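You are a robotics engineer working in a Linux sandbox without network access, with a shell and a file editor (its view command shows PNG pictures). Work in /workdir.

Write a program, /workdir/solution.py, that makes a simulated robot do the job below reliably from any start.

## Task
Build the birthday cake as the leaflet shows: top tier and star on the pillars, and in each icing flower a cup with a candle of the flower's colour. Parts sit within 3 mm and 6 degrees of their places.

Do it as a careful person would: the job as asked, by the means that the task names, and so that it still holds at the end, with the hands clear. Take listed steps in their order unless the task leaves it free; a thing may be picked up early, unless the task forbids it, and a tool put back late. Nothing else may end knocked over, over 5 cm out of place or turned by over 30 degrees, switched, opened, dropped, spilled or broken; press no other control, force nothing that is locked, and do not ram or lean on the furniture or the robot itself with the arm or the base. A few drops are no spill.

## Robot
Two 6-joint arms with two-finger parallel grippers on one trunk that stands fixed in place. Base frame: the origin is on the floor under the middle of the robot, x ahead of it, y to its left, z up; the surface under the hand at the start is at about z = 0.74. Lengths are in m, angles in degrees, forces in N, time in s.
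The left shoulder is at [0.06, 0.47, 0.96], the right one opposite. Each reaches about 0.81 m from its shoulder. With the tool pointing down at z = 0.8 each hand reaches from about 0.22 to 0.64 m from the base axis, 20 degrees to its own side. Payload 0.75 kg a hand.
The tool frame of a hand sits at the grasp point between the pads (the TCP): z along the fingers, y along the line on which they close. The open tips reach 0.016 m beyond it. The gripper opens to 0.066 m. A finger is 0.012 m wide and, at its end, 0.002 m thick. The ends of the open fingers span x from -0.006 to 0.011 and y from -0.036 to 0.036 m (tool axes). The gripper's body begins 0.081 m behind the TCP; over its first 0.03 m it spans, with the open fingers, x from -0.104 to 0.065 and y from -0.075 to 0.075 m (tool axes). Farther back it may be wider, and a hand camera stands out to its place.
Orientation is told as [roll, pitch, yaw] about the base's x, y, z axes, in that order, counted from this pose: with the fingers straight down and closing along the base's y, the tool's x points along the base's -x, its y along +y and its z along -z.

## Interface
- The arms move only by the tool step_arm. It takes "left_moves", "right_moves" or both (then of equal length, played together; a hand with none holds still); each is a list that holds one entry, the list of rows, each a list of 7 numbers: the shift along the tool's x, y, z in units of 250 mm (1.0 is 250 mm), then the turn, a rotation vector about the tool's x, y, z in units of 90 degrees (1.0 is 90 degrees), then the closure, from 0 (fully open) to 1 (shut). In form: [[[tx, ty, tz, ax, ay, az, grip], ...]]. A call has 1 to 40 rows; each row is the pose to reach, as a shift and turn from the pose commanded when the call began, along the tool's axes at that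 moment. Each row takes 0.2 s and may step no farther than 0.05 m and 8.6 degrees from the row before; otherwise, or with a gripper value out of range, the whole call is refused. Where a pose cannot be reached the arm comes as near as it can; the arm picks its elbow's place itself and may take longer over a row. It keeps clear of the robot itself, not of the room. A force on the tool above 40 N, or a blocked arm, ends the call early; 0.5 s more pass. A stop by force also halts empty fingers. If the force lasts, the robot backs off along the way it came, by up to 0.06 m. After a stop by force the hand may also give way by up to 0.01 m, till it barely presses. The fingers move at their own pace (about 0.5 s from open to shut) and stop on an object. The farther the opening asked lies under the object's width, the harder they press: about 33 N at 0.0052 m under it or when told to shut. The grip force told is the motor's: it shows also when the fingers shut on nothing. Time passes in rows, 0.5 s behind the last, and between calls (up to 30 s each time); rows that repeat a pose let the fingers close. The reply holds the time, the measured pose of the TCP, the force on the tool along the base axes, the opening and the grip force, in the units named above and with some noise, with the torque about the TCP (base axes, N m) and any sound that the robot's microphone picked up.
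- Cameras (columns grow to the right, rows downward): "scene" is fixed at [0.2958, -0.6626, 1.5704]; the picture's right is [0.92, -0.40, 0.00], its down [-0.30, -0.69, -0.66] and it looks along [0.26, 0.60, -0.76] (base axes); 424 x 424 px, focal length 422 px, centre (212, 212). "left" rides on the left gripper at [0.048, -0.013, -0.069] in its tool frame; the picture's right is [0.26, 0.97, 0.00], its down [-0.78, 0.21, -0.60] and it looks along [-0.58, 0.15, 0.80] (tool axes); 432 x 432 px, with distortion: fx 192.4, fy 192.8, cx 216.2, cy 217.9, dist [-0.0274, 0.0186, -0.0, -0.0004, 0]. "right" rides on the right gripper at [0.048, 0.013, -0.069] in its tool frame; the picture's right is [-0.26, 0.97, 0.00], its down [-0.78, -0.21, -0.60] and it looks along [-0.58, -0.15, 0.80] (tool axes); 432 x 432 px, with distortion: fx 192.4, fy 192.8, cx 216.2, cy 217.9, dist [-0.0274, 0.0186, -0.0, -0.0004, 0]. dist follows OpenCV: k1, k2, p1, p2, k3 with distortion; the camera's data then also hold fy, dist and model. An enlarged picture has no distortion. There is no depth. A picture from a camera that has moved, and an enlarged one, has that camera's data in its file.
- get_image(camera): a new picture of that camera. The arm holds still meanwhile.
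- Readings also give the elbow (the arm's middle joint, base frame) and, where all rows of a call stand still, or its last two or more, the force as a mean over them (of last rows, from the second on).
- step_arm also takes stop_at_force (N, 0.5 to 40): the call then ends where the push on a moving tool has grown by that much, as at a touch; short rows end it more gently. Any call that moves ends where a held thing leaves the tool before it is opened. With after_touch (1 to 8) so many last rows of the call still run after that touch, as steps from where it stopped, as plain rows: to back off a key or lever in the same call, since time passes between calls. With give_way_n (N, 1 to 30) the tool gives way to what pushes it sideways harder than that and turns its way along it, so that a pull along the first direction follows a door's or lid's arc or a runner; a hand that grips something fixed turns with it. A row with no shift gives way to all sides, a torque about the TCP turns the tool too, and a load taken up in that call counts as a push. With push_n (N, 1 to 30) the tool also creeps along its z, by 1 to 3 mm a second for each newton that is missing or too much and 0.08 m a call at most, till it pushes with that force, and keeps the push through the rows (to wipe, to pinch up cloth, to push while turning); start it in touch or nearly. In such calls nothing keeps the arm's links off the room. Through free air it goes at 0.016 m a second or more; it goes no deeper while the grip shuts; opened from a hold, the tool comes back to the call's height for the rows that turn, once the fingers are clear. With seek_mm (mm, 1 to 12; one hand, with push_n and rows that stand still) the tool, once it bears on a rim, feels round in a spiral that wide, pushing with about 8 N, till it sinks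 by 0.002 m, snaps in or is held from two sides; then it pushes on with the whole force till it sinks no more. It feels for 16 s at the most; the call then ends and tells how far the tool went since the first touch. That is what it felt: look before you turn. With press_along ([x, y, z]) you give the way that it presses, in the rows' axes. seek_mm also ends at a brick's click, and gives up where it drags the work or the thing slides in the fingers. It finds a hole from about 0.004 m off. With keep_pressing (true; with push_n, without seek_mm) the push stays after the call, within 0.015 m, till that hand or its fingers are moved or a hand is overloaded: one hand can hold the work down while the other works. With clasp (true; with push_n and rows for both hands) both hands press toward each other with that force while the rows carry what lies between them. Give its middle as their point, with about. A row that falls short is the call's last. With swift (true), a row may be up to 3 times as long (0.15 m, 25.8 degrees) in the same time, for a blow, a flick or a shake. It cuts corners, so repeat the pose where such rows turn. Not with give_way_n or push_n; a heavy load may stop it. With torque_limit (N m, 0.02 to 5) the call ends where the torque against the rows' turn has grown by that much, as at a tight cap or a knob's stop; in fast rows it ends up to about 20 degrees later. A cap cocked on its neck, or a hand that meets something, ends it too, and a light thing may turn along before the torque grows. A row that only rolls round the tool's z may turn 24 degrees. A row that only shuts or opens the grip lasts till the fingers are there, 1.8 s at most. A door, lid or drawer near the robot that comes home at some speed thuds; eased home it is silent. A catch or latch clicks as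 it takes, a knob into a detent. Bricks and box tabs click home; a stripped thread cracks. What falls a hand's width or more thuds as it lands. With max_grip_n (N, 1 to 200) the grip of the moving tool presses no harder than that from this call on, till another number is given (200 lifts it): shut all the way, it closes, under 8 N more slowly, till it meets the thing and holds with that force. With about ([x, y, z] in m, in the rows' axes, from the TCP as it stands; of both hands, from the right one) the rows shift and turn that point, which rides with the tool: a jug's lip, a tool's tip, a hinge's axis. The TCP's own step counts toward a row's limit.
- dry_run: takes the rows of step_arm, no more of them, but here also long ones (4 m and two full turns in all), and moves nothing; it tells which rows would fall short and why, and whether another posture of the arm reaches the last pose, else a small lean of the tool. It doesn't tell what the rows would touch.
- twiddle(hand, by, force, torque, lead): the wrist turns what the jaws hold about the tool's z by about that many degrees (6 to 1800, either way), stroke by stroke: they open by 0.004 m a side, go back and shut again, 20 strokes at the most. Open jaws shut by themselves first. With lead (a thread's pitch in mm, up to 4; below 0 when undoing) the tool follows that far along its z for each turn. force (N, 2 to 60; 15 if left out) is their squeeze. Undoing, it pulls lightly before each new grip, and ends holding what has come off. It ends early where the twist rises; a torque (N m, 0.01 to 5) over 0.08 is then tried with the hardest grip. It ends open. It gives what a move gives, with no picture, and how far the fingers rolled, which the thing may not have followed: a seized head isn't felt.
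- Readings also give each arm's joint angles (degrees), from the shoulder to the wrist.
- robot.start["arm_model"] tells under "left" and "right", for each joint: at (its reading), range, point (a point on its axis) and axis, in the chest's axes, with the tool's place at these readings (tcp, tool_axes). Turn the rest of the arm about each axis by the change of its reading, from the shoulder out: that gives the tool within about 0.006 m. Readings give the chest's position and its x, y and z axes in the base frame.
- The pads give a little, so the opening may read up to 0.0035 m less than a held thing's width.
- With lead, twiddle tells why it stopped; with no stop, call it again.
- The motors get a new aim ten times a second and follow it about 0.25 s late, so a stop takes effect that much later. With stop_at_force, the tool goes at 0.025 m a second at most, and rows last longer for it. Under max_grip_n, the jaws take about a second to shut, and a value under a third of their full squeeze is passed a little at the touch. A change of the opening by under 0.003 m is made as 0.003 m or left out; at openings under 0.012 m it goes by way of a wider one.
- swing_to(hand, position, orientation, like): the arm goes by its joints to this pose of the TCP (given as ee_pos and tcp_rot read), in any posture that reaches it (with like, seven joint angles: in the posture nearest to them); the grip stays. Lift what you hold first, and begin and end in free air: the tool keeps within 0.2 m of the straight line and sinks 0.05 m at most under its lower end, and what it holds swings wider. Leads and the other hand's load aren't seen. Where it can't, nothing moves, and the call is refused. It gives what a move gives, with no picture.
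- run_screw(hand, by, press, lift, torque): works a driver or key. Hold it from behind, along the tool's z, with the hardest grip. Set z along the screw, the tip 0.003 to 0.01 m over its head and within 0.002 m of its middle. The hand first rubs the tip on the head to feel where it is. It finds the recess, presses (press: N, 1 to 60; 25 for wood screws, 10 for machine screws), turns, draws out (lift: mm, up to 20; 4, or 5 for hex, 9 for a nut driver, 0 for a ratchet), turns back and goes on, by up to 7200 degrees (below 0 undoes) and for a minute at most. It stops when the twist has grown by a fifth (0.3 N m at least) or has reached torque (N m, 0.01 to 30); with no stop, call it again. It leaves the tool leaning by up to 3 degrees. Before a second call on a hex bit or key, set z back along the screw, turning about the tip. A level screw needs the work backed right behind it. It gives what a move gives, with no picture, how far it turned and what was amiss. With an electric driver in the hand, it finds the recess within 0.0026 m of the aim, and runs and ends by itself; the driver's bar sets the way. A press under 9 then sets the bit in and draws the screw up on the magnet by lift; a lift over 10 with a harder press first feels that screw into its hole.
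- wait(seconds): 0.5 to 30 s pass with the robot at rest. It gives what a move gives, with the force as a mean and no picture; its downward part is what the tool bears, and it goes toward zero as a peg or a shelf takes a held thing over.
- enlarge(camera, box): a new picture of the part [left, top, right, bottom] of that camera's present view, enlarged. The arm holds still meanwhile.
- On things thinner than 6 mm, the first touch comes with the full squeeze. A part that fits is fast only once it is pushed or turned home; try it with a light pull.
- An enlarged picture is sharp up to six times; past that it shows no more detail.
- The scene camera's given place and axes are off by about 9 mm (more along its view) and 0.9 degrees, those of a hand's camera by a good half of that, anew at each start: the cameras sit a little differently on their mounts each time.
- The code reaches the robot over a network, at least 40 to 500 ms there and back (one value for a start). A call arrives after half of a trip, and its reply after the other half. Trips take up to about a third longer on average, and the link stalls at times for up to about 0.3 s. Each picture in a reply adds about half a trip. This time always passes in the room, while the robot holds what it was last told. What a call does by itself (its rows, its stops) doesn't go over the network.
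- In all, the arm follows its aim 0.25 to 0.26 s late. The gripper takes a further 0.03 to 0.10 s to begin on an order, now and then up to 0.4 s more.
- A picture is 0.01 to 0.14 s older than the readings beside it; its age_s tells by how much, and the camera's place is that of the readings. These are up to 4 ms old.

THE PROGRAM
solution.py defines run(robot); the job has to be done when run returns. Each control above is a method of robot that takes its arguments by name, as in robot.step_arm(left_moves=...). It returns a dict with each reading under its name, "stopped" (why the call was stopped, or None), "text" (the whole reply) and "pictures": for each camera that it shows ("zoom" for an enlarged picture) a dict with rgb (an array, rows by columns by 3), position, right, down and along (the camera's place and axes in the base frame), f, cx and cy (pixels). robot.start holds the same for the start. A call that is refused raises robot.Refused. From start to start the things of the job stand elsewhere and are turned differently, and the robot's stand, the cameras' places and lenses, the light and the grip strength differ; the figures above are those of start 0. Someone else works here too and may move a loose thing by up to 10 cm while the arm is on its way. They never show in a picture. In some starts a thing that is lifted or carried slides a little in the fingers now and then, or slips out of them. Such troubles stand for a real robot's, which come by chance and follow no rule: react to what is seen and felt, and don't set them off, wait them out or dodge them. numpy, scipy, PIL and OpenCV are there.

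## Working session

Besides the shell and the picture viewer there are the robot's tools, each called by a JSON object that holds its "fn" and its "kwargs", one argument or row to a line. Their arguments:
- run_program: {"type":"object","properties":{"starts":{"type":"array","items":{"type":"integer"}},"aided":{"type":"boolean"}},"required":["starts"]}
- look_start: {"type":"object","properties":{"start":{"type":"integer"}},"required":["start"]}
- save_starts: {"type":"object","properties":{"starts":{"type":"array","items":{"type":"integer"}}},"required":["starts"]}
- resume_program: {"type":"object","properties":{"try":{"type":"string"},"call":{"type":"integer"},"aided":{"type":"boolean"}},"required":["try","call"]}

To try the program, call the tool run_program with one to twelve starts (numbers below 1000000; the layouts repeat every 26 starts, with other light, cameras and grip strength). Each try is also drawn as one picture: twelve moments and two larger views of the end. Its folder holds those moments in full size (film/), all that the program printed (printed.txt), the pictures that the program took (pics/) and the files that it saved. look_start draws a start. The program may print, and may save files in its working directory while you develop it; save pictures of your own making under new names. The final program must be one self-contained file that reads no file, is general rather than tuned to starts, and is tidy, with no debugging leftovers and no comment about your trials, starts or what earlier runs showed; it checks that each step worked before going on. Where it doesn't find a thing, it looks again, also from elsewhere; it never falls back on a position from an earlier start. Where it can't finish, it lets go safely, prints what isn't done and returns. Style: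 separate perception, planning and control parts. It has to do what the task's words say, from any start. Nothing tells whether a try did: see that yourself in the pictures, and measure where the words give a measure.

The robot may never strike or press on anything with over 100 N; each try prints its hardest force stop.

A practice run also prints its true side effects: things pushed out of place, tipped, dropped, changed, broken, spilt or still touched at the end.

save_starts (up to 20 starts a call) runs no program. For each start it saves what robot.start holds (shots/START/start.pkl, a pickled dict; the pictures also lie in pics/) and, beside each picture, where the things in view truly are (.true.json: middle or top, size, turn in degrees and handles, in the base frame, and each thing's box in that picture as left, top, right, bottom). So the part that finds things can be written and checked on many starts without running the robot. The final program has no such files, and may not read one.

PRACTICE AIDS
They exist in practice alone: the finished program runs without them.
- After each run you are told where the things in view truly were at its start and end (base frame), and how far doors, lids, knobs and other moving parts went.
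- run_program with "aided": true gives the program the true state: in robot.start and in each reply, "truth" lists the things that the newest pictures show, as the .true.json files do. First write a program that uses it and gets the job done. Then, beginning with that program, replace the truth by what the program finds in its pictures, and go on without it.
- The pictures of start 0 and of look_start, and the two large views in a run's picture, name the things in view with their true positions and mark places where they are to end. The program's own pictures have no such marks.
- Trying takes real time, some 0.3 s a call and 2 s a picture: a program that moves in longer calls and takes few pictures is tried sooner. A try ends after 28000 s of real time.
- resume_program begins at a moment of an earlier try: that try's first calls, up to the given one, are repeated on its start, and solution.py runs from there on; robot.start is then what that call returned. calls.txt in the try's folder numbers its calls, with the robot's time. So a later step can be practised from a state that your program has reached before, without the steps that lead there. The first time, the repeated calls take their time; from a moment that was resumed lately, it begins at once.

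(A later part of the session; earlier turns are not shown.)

```bash
cd /workdir; cat src/j_handling.py
```

```text
# ======================================================================================
# The job: handling the parts and the cake
# ======================================================================================

class Handler:
    """Takes the parts, puts them in or lays them down, and pushes the cake."""

    def __init__(self, scout):
        self.scout, self.pilot, self.rig, self.world = scout, scout.pilot, scout.rig, scout.world

    def take(self, transfer):
        """Takes a loose part, and lifts it."""
        rig, arm, part, grip = self.rig, transfer.arm, transfer.part, transfer.grip
        self.pilot.make_way(arm, part.centre)
        rig.open(arm, grip.opening)
        self.pilot.hover(arm, on_its_rest(part) @ transfer.grasp, part.kind.rise)
        self.scout.confirm(arm, part)
        if not self.seize(transfer, part.pose, -Z):
            self.let_go(arm, grip.opening, part.kind.rise)
            raise Lost(part, "could not be taken")
        self.world.loose.remove(part)
        rig.lift(arm, part.kind.rise, 0.008)

    def seize(self, transfer, pose, ahead):
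        """Brings the open fingers round a part at a pose and shuts them; returns whether they hold it."""
        arm, part, goal = transfer.arm, transfer.part, pose @ transfer.grasp
        if self.rig.approach(arm, PADS, goal, ahead) > 4 * MM:
            LOG('blocked', part.name, difference(arm.tool, goal))
            return False
        self.rig.shut(arm, part.kind.squeeze)
        LOG('gripped', part.name, difference(arm.tool, goal), arm.opening)
        if transfer.grip.is_met_at(arm.opening):
            within_pads = difference(inverse(arm.tool) @ goal, np.eye(4)) * [1, 0, 1, 0, 1, 0]
            arm.load, arm.grip, arm.hold = part, transfer.grip, twist(within_pads) @ inverse(transfer.grasp)
        return arm.load is part

    def hand_over(self, giving):
        """Passes the held part to the other hand, in the air."""
        rig, giver, part = self.rig, giving.arm, giving.part
        taking, pose = self.meet(giving)
        taker = taking.arm
        rig.open(taker, taking.grip.opening)
        taken = self.seize(taking, pose, (pose @ taking.grasp)[:3, 2])
        leaving = giver if taken else taker
        rig.open(leaving, (giving if taken else taking).grip.opening)
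        rig.line(leaving, leaving.tool @ STAND_OFF)
        self.pilot.go_home(leaving)
        if not taken:
            raise Trouble(f"the {part.name} could not be handed over")

    def meet(self, giving):
        """Brings the empty hand before the part in the other one; returns how and where it is to take it."""
        giver, part, taking, taker = giving.arm, giving.part, giving.sequel, giving.sequel.arm
        self.pilot.go_home(taker)
        self.rig.open(taker, taking.grip.opening)
        self.pilot.hover(giver, giving.goal @ inverse(giver.hold), 0.0)
        for _ in range(3):
            self.pilot.hover(taker, part.pose @ taking.grasp @ STAND_OFF, 0.0)
            mismatch = self.scout.measure_offered(giver, taker)
            taking = easiest(self.rig.arms, self.world, lambda planner: planner.receiving(giving))
            change = difference(part.pose @ taking.grasp @ STAND_OFF, taker.tool)
            LOG('meet', change, float(taking.cost))
            if length(change[:3]) < 12 * MM and length(change[3:]) < 12 * DEG:
                return taking, shift(mismatch) @ part.pose
        raise Trouble(f"the hands could not be brought together at the {part.name}")

    def let_go(self, arm, opening, rise):
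        self.rig.open(arm, opening)
        self.rig.lift(arm, rise)

    def lay(self, transfer):
        """Lays the held part down, and sees where it has come to rest."""
        arm, part = transfer.arm, transfer.part
        tool = shift(1 * MM * Z) @ transfer.goal @ inverse(arm.hold)
        self.pilot.make_way(arm, tool[:3, 3])
        self.pilot.hover(arm, tool, part.kind.rise)
        self.rig.approach(arm, PADS, tool)
        LOG('laid', difference(arm.tool, tool))
        part.pose = shift((transfer.goal - part.pose)[2, 3] * Z) @ part.pose
        part.was_laid, arm.load = True, None
        self.world.loose.append(part)
        self.let_go(arm, arm.grip.opening, part.kind.rise)
        self.scout.confirm(arm, part)

    def put(self, transfer):
        """Puts the held part in its place, and sees that it sits."""
        arm, part, place = transfer.arm, transfer.part, transfer.place
        turned = self.align(transfer)
        if not self.insert(arm, place, turned):
            self.rig.line(arm, shift(part.kind.rise * Z) @ self.world.seat(place) @ turned @ inverse(arm.hold))
            raise Trouble(f"the {place} did not go in")
        part.pose, place.part = self.world.seat(place) @ turned, part
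        self.let_go(arm, arm.grip.opening, part.kind.rise)
        self.scout.check_seat(place)

    def align(self, transfer):
        """Brings the held part over its place, seen by both cameras; returns its turn in the place."""
        arm, part, place, rise = transfer.arm, transfer.part, transfer.place, transfer.part.kind.rise
        watcher, cake = self.rig.other(arm), self.world.cake
        for _ in range(3):
            turned = turn(Z, yaw_of(transfer.goal) - yaw_of(cake.pose))
            self.pilot.hover(arm, transfer.goal @ inverse(arm.hold), rise)
            self.scout.post_watcher(arm, place)
            self.scout.measure_held(arm, place)
            planned = self.world.seat(place) @ turned
            transfer = easiest(self.rig.arms, self.world, lambda planner: planner.onward(arm, [place], planned))
            change = difference(shift(rise * Z) @ transfer.goal, part.pose)
            clear = room(watcher, watcher.q, letting_go(arm, transfer.goal @ inverse(arm.hold))) > 0
            if clear and length(change[:3]) < 10 * MM and length(change[3:]) < 8 * DEG:
                return turn(Z, yaw_of(transfer.goal) - yaw_of(cake.pose))
        raise Trouble(f"the {part.name} could not be brought over its place")

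    def insert(self, arm, place, turned):
        """Feeds the held part down into its place; returns whether it went in."""
        rig, part, depth = self.rig, arm.load, place.kind.depth

        def over_seat(height):
            return shift(height * Z) @ self.world.seat(place) @ turned

        for gap in (0.013, 0.009):
            rig.line(arm, over_seat(depth + gap) @ inverse(arm.hold))
        self.scout.measure_held(arm, place, thorough=True)
        LOG('aligned', difference(part.pose, over_seat(depth + gap)))
        if lean_of(part.pose) > 4 * DEG:
            return False
        tip, point = part.kind.tip, apply(arm.hold, part.kind.tip)
        if not rig.aim_at(arm, point, apply(over_seat(depth), tip)):
            return False
        left = rig.feed(arm, point, apply(over_seat(-1 * MM), tip), 0.004) - 1 * MM
        LOG('in', left / MM, difference(part.pose, over_seat(0)))
        return left < 0.45 * depth

    def push(self, push):
        """Slides the cake by its foil, and sees where it has got to."""
        rig, arm, ahead, cake = self.rig, push.arm, unit(push.way), self.world.cake
        back = shift(-PUSH_GAP * ahead)
        self.pilot.go_home(rig.other(arm))
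        rig.shut(arm)
        self.pilot.hover(arm, back @ push.tool, PUSH_RISE)
        if rig.approach(arm, FINGERTIP, back @ push.tool) < 3 * MM:
            left = rig.feed(arm, FINGERTIP, apply(push.tool, FINGERTIP) + push.way, 0.01, ahead, 0.02)
            self.world.move_cake(shift(ahead * max(0.0, length(push.way) - left - 2 * MM)) @ cake.pose)
            rig.line(arm, back @ arm.tool)
        rig.lift(arm, PUSH_RISE)
        rig.open(arm, FULL_OPENING)
        self.scout.locate_cake(arm)
```

```bash
cd /workdir; cat src/i_scout.py
```

```text
# ======================================================================================
# The job: getting about, and looking for things
# ======================================================================================

class CakeMoved(Trouble):
    """The cake is not where it was."""


class Pilot:
    """Leads the arms through the free room."""

    def __init__(self, rig, world):
        self.rig, self.world = rig, world
        self.site = None    # the tool pose of the latest fine work

    def obstacles(self, arm):
        return self.world.around() + self.world.unseen + arm_things(self.rig.other(arm))

    def go(self, arm, goal):
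        """Goes to a posture; the other arm makes way if it has to, unless it is showing a part."""
        other = self.rig.other(arm)
        if np.abs(goal - arm.q).max() < 1 * DEG:
            return
        if other.load and goal is not arm.home:
            return self.travel(arm, goal)
        with contextlib.suppress(NoWay):
            if room(arm, goal, arm_things(other)) > 0.01:
                return self.travel(arm, goal)
        self.travel(other, other.home)
        self.travel(arm, goal)

    def travel(self, arm, goal):
        self.rig.travel(arm, route(arm, goal, self.obstacles(arm)))

    def go_home(self, arm):
        self.go(arm, arm.home)

    @contextlib.contextmanager
    def keeping_high(self):
        """Keeps the hands above all that may lie on the table unseen."""
        low_things = Thing("low things", LOW_THINGS, np.eye(4))
        for arm in self.rig.arms:
            if room(arm, arm.q, [low_things]) < 0:
                self.go_home(arm)
        self.world.unseen.append(low_things)
        try:
            yield
        finally:
            self.world.unseen.remove(low_things)

    def hover(self, arm, tool, height):
        """Goes to a height over a tool pose, ready for fine work."""
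        self.site = tool
        arm.guess_command()
        self.go(arm, arm.postures(shift(height * Z) @ tool))
        self.rig.resume(arm)

    def go_to_look(self, arm, postures):
        """Goes to one of the first few postures that can be reached."""
        for q in itertools.islice(postures, 0, 16, 4):
            with contextlib.suppress(NoWay):
                return self.go(arm, q)
        raise NoWay(f"the {arm.hand} camera cannot be brought to look there")

    def face(self, arm, target, distances):
        """Brings the camera to look steeply down at a point."""
        q, eyes = viewpoints(arm, target, distances)
        cost = travel_time(q, arm.q) + 2 * np.maximum(0, 0.8 - unit(eyes - target)[:, 2])
        self.go_to_look(arm, (q[index] for index in first_with_room(arm, q, cost, self.obstacles(arm))))

    def watch(self, arm, points, steepness, other_eyes=(), distances=(0.15, 0.19, 0.24), reserved=()):
        """Brings the camera to where points show well, and not as they do from other eyes.

        The arm stays out of the reserved room, which is given as things.
        """
        obstacles = [*self.obstacles(arm), *reserved]
        scenery = self.world.things() + arm_things(self.rig.other(arm))[:3]
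        self.go_to_look(arm, good_viewpoints(arm, points, distances, steepness, obstacles, scenery, other_eyes))

    def nearest_arm(self, point):
        """The arm on the side of a point; the other one is sent out of its way."""
        arm = min(self.rig.arms, key=lambda arm: length(arm.kinematics.shoulder - point))
        self.make_way(arm, point)
        return arm

    def make_way(self, arm, point):
        if length(self.rig.other(arm).tool[:3, 3] - point) < 0.35:
            self.go_home(self.rig.other(arm))


SURVEY_DISTANCES = [(0.26, 0.33), (0.21, 0.26), (0.3, 0.38), (0.18, 0.22), (0.24, 0.3), (0.2, 0.34)]


class Scout:
    """Finds the things on the table, and finds them again."""

    def __init__(self, pilot):
        self.pilot, self.rig, self.world = pilot, pilot.rig, pilot.world

    def calibrate(self):
        """Finds the cake, and learns the errors of both arms by looking at it from all sides."""
        pilot, cake, (left, right) = self.pilot, self.world.cake, self.rig.arms
        calibration = Calibration(self.rig.arms)
        for arm in self.rig.arms:
            self.rig.open(arm, FULL_OPENING)
            pilot.go_home(arm)
        self.search_cake(right, calibration)
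        self.world.unseen.append(Thing("backdrop", BACKDROP, shift(X * cake.pose[0, 3])))
        for arm, wanted in ((right, 9), (left, 10), (right, 1)):
            got = 0
            for _ in range(3):
                for q in varied_viewpoints(arm, cake.pose[:3, 3], pilot.obstacles(arm), wanted - got):
                    pilot.go(arm, q)
                    view = self.rig.picture(arm, cake.pose[:3, 3], 0.11)
                    got += self.take_sighting(arm, calibration, view, cake.pose[:3, 3], 0.06)
                if got >= 0.8 * wanted:
                    break
                self.search_cake(arm, calibration)
            else:
                raise Trouble(f"the {arm.hand} arm could not be calibrated")
            LOG('calibrated', arm.hand, got, len(calibration.cakes))
            pilot.go_home(arm)
        self.world.cake_home = cake.pose[:3, 3].copy()

    def search_cake(self, arm, calibration):
        for x, y in ((0.42, -0.1), (0.54, -0.08), (0.45, 0.08), (0.45, -0.28), (0.32, 0.0), (0.62, 0.1)):
            target = np.array([x, y, CAKE_TOP])
            self.pilot.face(arm, target, (0.3, 0.36))
            if self.take_sighting(arm, calibration, self.rig.picture(arm), target, 0.25):
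                return
        raise Trouble("the cake was not found")

    def take_sighting(self, arm, calibration, view, around, spread):
        cake = self.world.cake
        match, rough = cake_by_colour([view], around, spread)
        guess = sight_cake(view, facing_like(rough, cake.pose)) if match > 0.35 else None
        if guess:
            earlier = sum(sighting[0] is arm for sighting in calibration.sightings)
            allowed = max(0.012, 0.05 - 0.01 * earlier)
            moved = cake.pose is None or length(guess.thing.pose[:3, 3] - cake.pose[:3, 3]) > allowed
            calibration.add(arm, view, guess, moved)
            cake.pose = calibration.solve()
        return guess is not None

    def overview(self, middle, spread, distances, count):
        """Views from above of a square of the table."""
        middle, views = np.r_[middle[:2], BOARD_TOP], []
        arm = self.pilot.nearest_arm(middle)
        for q in covering_viewpoints(arm, middle, spread, distances, self.pilot.obstacles(arm), count):
            self.pilot.go(arm, q)
            views.append(self.rig.picture(arm))
        LOG('overview', *views)
        return views

    def survey(self, distances, fallen):
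        """Looks over the table on both sides of the cake, and examines what may be a missing part."""
        world, views = self.world, []
        for side in (1, -1):
            views += self.overview(world.cake.pose[:3, 3] + 0.32 * side * Y, 0.24, distances, 5)
        if not world.named("board"):
            world.fixtures += find_fixtures(views, world.cake)
            LOG('fixtures', *[f.name for f in world.fixtures[1:]])
        if world.named("leaflet"):
            world.unseen = [thing for thing in world.unseen if thing.name != "backdrop"]
        for step in sorted(world.steps, key=lambda step: -step[0].kind.shape.radius):
            if world.missing(step[0]) > 0:
                self.gather(step[0], views, (0.15, -0.75), (0.9, 0.75), fallen)

    def gather(self, place, views, low, high, fallen=False):
        """Examines what looks like a missing part for a place, till none is missing."""
        misses = 0
        for vote, point in candidates(views, self.world, place.name, place.colour, low, high, fallen):
            if self.world.missing(place) <= 0 or misses == 4:
                break
            if clearance(self.world.loose, point) > 2 * MM:
                part = self.examine(place.name, point)
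                LOG('examined', place, float(vote), point / MM, part and part.colour, part is not None)
                if part:
                    self.world.loose.append(part)
                misses += part is None

    def examine(self, name, point, spread=0.012):
        """The part that close views from several sides show at a point, or None."""
        kind, world, views = KINDS[name], self.world, []
        arm = self.pilot.nearest_arm(point)
        for steepness in (0.8, 0.7, 0.55, 0.7):
            try:
                self.pilot.watch(arm, point[None] + 5 * MM * Z, steepness, [view.eye for view in views[-2:]])
            except NoWay:
                return None
            views.append(self.rig.picture(arm, point, kind.shape.radius + spread))
            if len(views) > 1:
                guess = fit_part(name, resting_poses(world, kind, point), views[-3:], world.things(), spread)
                part, middle = guess.thing, apply(guess.thing.pose, kind.middle)
                LOG('  fit', guess)
                if guess.score > 0.68 and length((middle - point)[:2]) < 1.5 * spread:
                    LOG('examine', *views, extra=[part])
                    part.colour = colour_of(part, views) if name == "candle" else None
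                    return part if clearance(world.loose, part.centre) > 2 * MM else None
                if guess.score < 0.4:
                    break
                point = middle
        LOG('examine', *views, extra=[part])
        return None

    def locate_cake(self, arm):
        """Finds the cake again, with all that sits on it, after it has been moved."""
        world, views = self.world, []
        for distances, spread in (((0.2, 0.25), 0.03), ((0.28, 0.34), 0.14), ((0.28, 0.34), 0.2), ((0.2, 0.25), 0.2)):
            expected = world.cake.pose
            self.pilot.watch(arm, apply(expected, FLOWERS), 0.85, [view.eye for view in views[-1:]], distances)
            views.append(self.rig.picture(arm, expected[:3, 3], 0.09 + spread))
            match, rough = cake_by_colour(views[-2:], expected[:3, 3], spread)
            if match > 0.3:
                world.move_cake(facing_like(rough, expected))
                for tolerance in (4 * MM, 1.5 * MM):
                    guess = Guess(world.cake, (4, 4, 0.3), (0.05, 0.05, 4), pivot=world.cake.pose[:3, 3])
                    self.refit([guess], views[-1:], tolerance)
                LOG('cake', float(match), guess, difference(world.cake.pose, expected), views[-1])
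                if guess.score > 0.5 and guess.seen > 80:
                    return
                world.move_cake(expected)
        raise Trouble("the cake was not found")

    def refit(self, guesses, views, tolerance):
        """Refines guesses; seated parts that are not among them go along with the cake."""
        world, before = self.world, self.world.cake.pose
        refine(guesses, views, world.things() + [arm.load for arm in self.rig.arms if arm.load], tolerance)
        for part in set(world.seated()) - {guess.thing for guess in guesses}:
            part.pose = world.cake.pose @ inverse(before) @ part.pose

    def confirm(self, arm, part):
        """Checks that a loose part is still where it was seen, and corrects its pose."""
        view = self.rig.picture(arm, part.centre, part.shape.radius + 8 * MM)
        guess = fit_again(part, [view], self.world.around([part]))
        LOG('confirm', guess, difference(guess.thing.pose, part.pose), view)
        if guess.seen > 20 and guess.score < 0.55:
            raise Lost(part, "is no longer where it was")
        part.pose = guess.thing.pose

    def both_views(self, part, place):
        """What the two cameras show of a part and the place for it."""
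        middle = (part.centre + self.world.seat(place)[:3, 3]) / 2
        return [self.rig.picture(arm, middle, max(0.055, part.shape.radius + 0.015)) for arm in self.rig.arms]

    def measure(self, guess, place, views):
        """Refines a guess of a part together with what bears it in its place."""
        cake = self.world.cake
        bases = [Guess(cake, (1, 1, 0.3), (0.05, 0.05, 0.5), pivot=cake.pose[:3, 3])]
        if place.support:
            bases.append(Guess(place.support.part, (1, 1, 0.5), 0.5))
        self.refit([guess] + bases, views, 1.2 * MM)
        LOG('measure', *[x for g in [guess] + bases for x in (g, g.departure())], *views[-2:])
        if sum(base.seen for base in bases) > 40 and all(base.score < 0.35 for base in bases):
            raise CakeMoved("the cake is no longer where it was")

    def post_watcher(self, arm, place, other_eyes=()):
        """Brings the other camera to see a held part over its place, across the plane in which it can swing."""
        part, seat = arm.load, self.world.seat(place)
        shown = apply(seat, part.kind.watched)
        in_plane = shown.mean(0) + np.cross(arm.tool[:3, 1], Z)
        lowered = letting_go(arm, shift((seat - part.pose)[2, 3] * Z) @ arm.tool)
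        self.pilot.watch(self.rig.other(arm), shown, 0.5, [arm.eye, in_plane, *other_eyes],
                         (0.17, 0.21, 0.26, 0.32), lowered)

    def measure_held(self, arm, place, thorough=False):
        """Measures a held part and its place; if thorough, from a further side where two views leave doubt."""
        part, views = arm.load, []
        for _ in range(1 + thorough):
            if views:
                self.post_watcher(arm, place, [self.rig.other(arm).eye])
            views += self.both_views(part, place)
            part.pose = fit_held(part, arm.tool, views, self.world.things()).thing.pose
            guess = Guess(part, (2, 0.7, 2), (1.5, 4, 1.5), arm.tool[:3, :3], apply(arm.tool, PADS))
            self.measure(guess, place, views)
            LOG('slid', difference(part.pose, arm.tool @ arm.hold), 'doubt', float(guess.doubt(part.kind.tip) / MM))
            if guess.score > 0.5 and guess.doubt(part.kind.tip) < 0.33 * MM:
                break
        if guess.score < 0.4:
            raise Trouble(f"the {part.name} does not show well in the fingers")
        arm.hold = inverse(arm.tool) @ part.pose

    def measure_offered(self, giver, taker):
        """Measures a part in one hand; returns the shift to where the other arm has it."""
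        part = giver.load
        views = [self.rig.picture(arm, part.centre, part.shape.radius + 0.015) for arm in (giver, taker)]
        guess, mismatch = fit_offered(part, giver.tool, *views)
        LOG('offered', guess, difference(guess.thing.pose, part.pose), mismatch / MM, *views, extra=[guess.thing])
        if guess.score < 0.6:
            raise Trouble(f"the {part.name} does not show well in the fingers")
        part.pose, giver.hold = guess.thing.pose, inverse(giver.tool) @ guess.thing.pose
        return mismatch

    def check_seat(self, place):
        """Sees that a place's part sits as it should; if not, it counts as loose or lost."""
        part, expected = place.part, place.part.pose
        for look in range(3):
            part.pose = expected
            if look:
                self.surround(apply(expected, part.kind.middle))
            guess = Guess(part, 2, 3)
            self.measure(guess, place, self.both_views(part, place))
            if guess.score > 0.45 and self.world.is_seated(place):
                return
        self.world.vacate(place)
        if guess.score < 0.6:
            raise Lost(part, "is not seen in its place")
        self.world.loose.append(part)
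        raise Trouble(f"the {place} does not sit right")

    def surround(self, point):
        """Brings both cameras to look at a point from new sides."""
        eyes = [arm.eye for arm in self.rig.arms]
        for arm in self.rig.arms:
            self.pilot.watch(arm, point[None], 0.6, eyes[-2:])
            eyes.append(arm.eye)

    def inspect(self):
        """Looks over the finished cake, and sees that the upper parts are still in place."""
        world, views = self.world, []
        for _ in range(2):
            self.surround(world.cake.pose[:3, 3] + 0.06 * Z)
            views += [self.rig.picture(arm, world.cake.pose[:3, 3] + 0.05 * Z, 0.1) for arm in self.rig.arms]
        self.refit([Guess(world.cake, (2, 2, 0.3), (0.05, 0.05, 2), pivot=world.cake.pose[:3, 3])], views, 2 * MM)
        for place in world.places:
            guess = Guess(Part(place.name, place.part.pose), 2, 3)
            refine([guess], views, world.around([place.part]), 2 * MM)
            LOG('inspect', place, guess, difference(guess.thing.pose, world.seat(place))[:3] / MM, float(lean_of(guess.thing.pose) / DEG))
            if place.name not in ("pillar", "cup") and guess.score < 0.4:
                self.check_seat(place)
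        LOG('inspected', *views)

    def search(self, part):
        """Looks for a part that was lost: where it was last, round about, and all over the table."""
        world, point = self.world, apply(part.pose, part.kind.middle)
        place = next(place for place in world.places if (place.name, place.colour) == (part.name, part.colour))
        if point[2] < BOARD_TOP + 0.04 and (found := self.examine(part.name, point)):
            world.loose.append(found)
        for spread, distances in ((0.13, (0.18, 0.22)), (0.25, (0.24, 0.3))):
            if world.missing(place) > 0:
                views = self.overview(point, spread, distances, 4)
                self.gather(place, views, point[:2] - 1.3 * spread, point[:2] + 1.3 * spread, True)
```

```bash
cd /workdir; cat src/h_control.py
```

```text
# ======================================================================================
# Control: the arms with their soft, sticking joints, and their cameras
# ======================================================================================

class Lost(Trouble):
    """A part is not where it was, in the fingers or on the table."""

    def __init__(self, part, message):
        super().__init__(f"a {part.name} {message}")
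        self.part = part


class Arm:
    """What is known of one arm: its readings, what it was last told, and what it holds."""

    def __init__(self, hand, readings):
        self.hand, self.kinematics = hand, Kinematics(hand)
        self.home = np.array([-10 if hand == "left" else 10, -15, 92, 0, 88, 0]) * DEG
        self.q, self.closure, self.squeeze = None, 0.0, 200
        self.load, self.hold = None, None    # a held part, and its pose in the tool frame
        self.grip = None                     # how it is held
        self.camera_offsets = []             # of the camera's told place from the readings
        self.lens = readings["pictures"][hand]
        self.update(readings)
        self.guess_command()

    def update(self, readings):
        told = Rotation.from_euler("xyz", readings[f"{self.hand}_tcp_rot"], degrees=True).as_matrix()
        tool = make_pose(told, readings[f"{self.hand}_ee_pos"]) @ TOOL_DOWN
        self.q = self.kinematics.read(readings[f"{self.hand}_joint angles"], tool)
        self.opening = readings[f"{self.hand}_opening"]

    def guess_command(self):
        """After a stop the command is not known exactly; the next journey sets it anew."""
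        self.command = self.kinematics.nominal(self.q - self.kinematics.friction(self.q).mean(0))
        self.sure, self.band_errors = False, np.zeros((2, 6))

    @property
    def tool(self):
        return self.kinematics.tool(self.q)

    @property
    def eye(self):
        return apply(self.tool, self.kinematics.eye()[:3, 3])

    @property
    def aim(self):
        return self.kinematics.nominal_joints(self.command)

    def postures(self, tools):
        """Joint readings for tool poses, even a little outside the working ranges."""
        q = self.kinematics.nominal_joints(inverse(self.kinematics.base()) @ np.array(tools))
        if np.isnan(q).any():
            raise Trouble(f"the {self.hand} arm cannot reach so far")
        return q - self.kinematics.errors[:6]

    def band(self, q):
        return [edge + error for edge, error in zip(self.kinematics.friction(q), self.band_errors)]

    def learn_band(self, moved):
        """A joint that has just moved rests at the trailing edge of its friction band."""
        off, (low, high) = self.q - self.aim, self.band(self.q)
        trailing = [(moved > 0.08 * DEG) & (2 * off < low + high), (moved < -0.08 * DEG) & (2 * off > low + high)]
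        trust = np.where([off < low, off > high], 0.8, 0.4 * np.array(trailing))
        self.band_errors = np.clip(self.band_errors + trust * (off - [low, high]), -1.5 * DEG, 1.5 * DEG)
        if np.abs(moved).max() > 8 * DEG:
            self.band_errors *= 0.3

    def aims_for(self, postures):
        """Aims that draw the joints through the postures in spite of weight and friction."""
        postures = np.vstack([self.q, postures])
        low, high = self.band(postures)
        shares = [np.clip((self.q - self.aim - low[0]) / (high[0] - low[0]), 0, 1)]
        for step in np.diff(postures, axis=0):
            shares.append(np.clip(shares[-1] - step / (0.1 * DEG), 0, 1))
        return (postures - low - np.array(shares) * (high - low))[1:]

    def command_for(self, point, goal):
        """The command, shifted but not turned, that brings a point of the tool towards a goal."""
        probes = np.vstack([np.zeros(3), np.eye(3) * MM])
        aims = self.kinematics.nominal_joints(shift(probes) @ self.command)
        places = apply(self.kinematics.tool(self.q + np.vstack([np.zeros(6), np.eye(6) * 1e-4])), point)
        by_shift, by_joint = (aims[1:] - aims[0]).T / MM, (places[1:] - places[0]).T / 1e-4
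        off, (low, high), step = self.q - aims[0], self.band(self.q), np.zeros(3)
        for _ in range(30):
            pulled = off - by_shift @ step
            moved = np.clip(pulled, np.minimum(low, off), np.maximum(high, off)) - pulled
            step += 0.6 * (goal - places[0] - by_joint @ moved)
        if not np.isfinite(step).all():
            raise Trouble(f"the {self.hand} arm is at the end of its reach")
        return shift(step) @ self.command

    def true_camera(self, told):
        """The true pose of the camera for the pose that a picture is told with."""
        return self.kinematics.tool(self.joints_at(told)) @ self.kinematics.eye()

    def joints_at(self, told):
        offset = np.median(self.camera_offsets, axis=0)
        return self.kinematics.nominal_joints(shift(-offset) @ told @ inverse(self.kinematics.mount))


def told_pose(picture):
    axes = np.array([picture["right"], picture["down"], picture["along"]]).T
    return make_pose(Rotation.from_matrix(axes).as_matrix(), picture["position"])


class Rig:
    """Moves the arms and takes their pictures."""

    def __init__(self, robot):
        self.robot = robot
        self.arms = [Arm(hand, robot.start) for hand in HANDS]
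        self.moves = 0

    def other(self, arm):
        return self.arms[arm is self.arms[0]]

    def call(self, name, **arguments):
        try:
            reply = getattr(self.robot, name)(**arguments)
        except self.robot.Refused as refusal:
            raise Trouble(f"{name} was refused: {refusal}") from None
        if "left_ee_pos" in reply:
            self.moves += 1
            for arm in self.arms:
                arm.update(reply)
                if arm.load:
                    arm.load.pose = arm.tool @ arm.hold
        return reply

    def play(self, commands, **options):
        """Sends rows of commanded poses, given for one arm or, equally many, for both."""
        for first in range(0, len(next(iter(commands.values()))), 40):
            moves, before = {}, {arm: arm.q for arm in commands}
            for arm, poses in commands.items():
                poses = np.array(poses[first:first + 40])
                steps = difference(inverse(arm.command) @ poses, np.eye(4)) / np.repeat([0.25, np.pi / 2], 3)
                moves[f"{arm.hand}_moves"] = [np.c_[steps, [arm.closure] * len(steps)].tolist()]
            reply = self.call("step_arm", **moves, **options)
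            for arm, poses in commands.items():
                arm.command = poses[first:first + 40][-1]
                arm.learn_band(arm.q - before[arm])
                if reply["stopped"]:
                    arm.guess_command()
            for arm in self.arms:
                if arm.load and not arm.grip.is_met_at(arm.opening, 0.3):
                    part, arm.load = arm.load, None
                    raise Lost(part, "slipped out of the fingers")
            if reply["stopped"]:
                raise Trouble(f"the arm was stopped: {reply['stopped']}")

    def rows(self, arm, postures, pace):
        """Commanded poses that lead through the postures at a pace (metres a row)."""
        aims = np.vstack([arm.aim, arm.aims_for(postures)])
        aims = np.vstack([np.linspace(a, b, 4, endpoint=False) for a, b in zip(aims, aims[1:])] + [aims[-1]])
        poses = arm.kinematics.nominal(aims)
        steps = difference(poses[1:], poses[:-1])
        effort = np.max([length(steps[:, :3]) / pace, length(steps[:, 3:]) / (8 * DEG),
                         np.abs(np.diff(aims, axis=0)).max(1) / (12 * DEG)], axis=0)
        effort = np.r_[0, np.cumsum(effort + 1e-9)]
        at = np.linspace(0, effort[-1], int(effort[-1]) + 2)[1:]
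        return list(arm.kinematics.nominal(np.stack([np.interp(at, effort, a) for a in aims.T], -1)))

    def travel(self, arm, waypoints):
        """Goes through free air, evenly by the joints from each posture to the next."""
        self.resume(arm)
        for goal in waypoints:
            self.play({arm: self.rows(arm, np.linspace(arm.q, goal, 12)[1:], 0.045)})

    def resume(self, arm):
        """Makes the command known again by naming a pose where the arm stands."""
        if not arm.sure:
            aim = arm.q - arm.kinematics.friction(arm.q).mean(0)
            pose = arm.kinematics.nominal(aim)
            angles = Rotation.from_matrix((pose @ TOOL_DOWN)[:3, :3]).as_euler("xyz", degrees=True)
            self.call("swing_to", hand=arm.hand, position=pose[:3, 3].tolist(), orientation=angles.tolist(),
                      like=np.insert(np.degrees(aim * arm.kinematics.signs), 2, 0).tolist())
            arm.command, arm.sure = pose, True

    def line(self, arm, goal, pace=0.012):
        """Moves the tool straight to a pose."""
        start = arm.tool
        way = difference(goal, start)
        shares = np.linspace(0, 1, int(length(way[:3]) / 0.004) + 3)[1:]
        self.play({arm: self.rows(arm, arm.postures([nudged(start, way * s) for s in shares]), pace)})

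    def lift(self, arm, height, pace=0.012):
        self.line(arm, shift(height * Z) @ arm.tool, pace)

    def creep(self, arm, point, goal, step):
        """One fine step of a point of the tool, steering sideways for a goal; returns where it is then."""
        here = apply(arm.tool, point)
        aside = goal - here - (goal - here) @ unit(step) * unit(step)
        way = arm.command_for(point, here + step + 0.6 * aside)[:3, 3] - arm.command[:3, 3]
        count = int(length(way) / 0.006) + 1
        self.play({arm: [shift(way * (n + 1) / count) @ arm.command for n in range(count)]})
        return apply(arm.tool, point)

    def feed(self, arm, point, goal, stride, ahead=-Z, lag_limit=4 * MM):
        """Feeds a point of the tool ahead to a goal, steering sideways; returns the way that is left.

        The joints never turn back. A tool that falls behind is bearing on something, and ends it.
        """
        left, lag = (goal - apply(arm.tool, point)) @ ahead, 0.0
        for _ in range(40):
            if left < 0.6 * MM or lag > lag_limit:
                break
            step, before = min(left, np.clip(left / 2, 2 * MM, stride)), left
            here = self.creep(arm, point, goal, step * ahead)
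            left = (goal - here) @ ahead
            lag = max(0.0, lag + step - 1.3 * (before - left))
            LOG('   down', (here - goal) / MM, lag / MM)
        return left

    def approach(self, arm, point, goal, ahead=-Z):
        """Comes up to a tool pose along a direction; returns the way that is left."""
        way = (goal - arm.tool)[:3, 3] @ ahead
        for gone in (0.007, 0.014):
            self.line(arm, shift((gone - way) * ahead) @ goal)
        return self.feed(arm, point, apply(goal, point), 0.01, ahead)

    def aim_at(self, arm, point, mouth):
        """Steers a point of the tool down to just over the mouth of a hole; returns whether it got there."""
        for _ in range(40):
            off = apply(arm.tool, point) - mouth
            LOG('   centre', off / MM)
            if off[2] < 3.2 * MM and length(off[:2]) < 0.8 * MM:
                return True
            if off[2] < 1.5 * MM:
                self.lift(arm, 8 * MM)
            else:
                self.creep(arm, point, mouth, -Z * np.clip(0.4 * (off[2] - 2 * MM), 0.5 * MM, 2 * MM))
        return False

    def open(self, arm, opening):
        arm.load, arm.closure = None, float(np.clip(1 - opening / FULL_OPENING, 0, 1))
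        self.play({arm: [arm.command] * 2})

    def shut(self, arm, squeeze=200):
        options = {"max_grip_n": squeeze} if squeeze != arm.squeeze else {}
        arm.closure, arm.squeeze = 1.0, squeeze
        self.play({arm: [arm.command] * 2}, **options)

    def picture(self, arm, target=None, radius=0.0):
        """A view from an arm's camera: the whole of it, or enlarged round a ball."""
        if target is None:
            picture = self.call("get_image", camera=arm.hand)["pictures"][arm.hand]
        else:
            whole = View(arm.lens, arm.tool @ arm.kinematics.eye())
            pixels = whole.project(target + radius * np.vstack([whole.pose[:3, :2].T, -whole.pose[:3, :2].T]))
            half = np.clip(np.ptp(pixels, axis=0).max() / 2, 36, whole.size.min() / 2)
            middle = np.clip(pixels.mean(0), half, whole.size - half)
            box = np.rint(np.r_[middle - half, middle + half]).astype(int).tolist()
            picture = self.call("enlarge", camera=arm.hand, box=box)["pictures"]["zoom"]
        told = told_pose(picture)
        arm.camera_offsets.append(told[:3, 3] - (arm.kinematics.nominal(arm.q) @ arm.kinematics.mount)[:3, 3])
        hands = [thing for a in self.arms for thing in arm_things(a, a.q, a.opening)]
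        view = View(picture, arm.true_camera(told), (arm.hand, self.moves), hands)
        view.told = told
        return view
```

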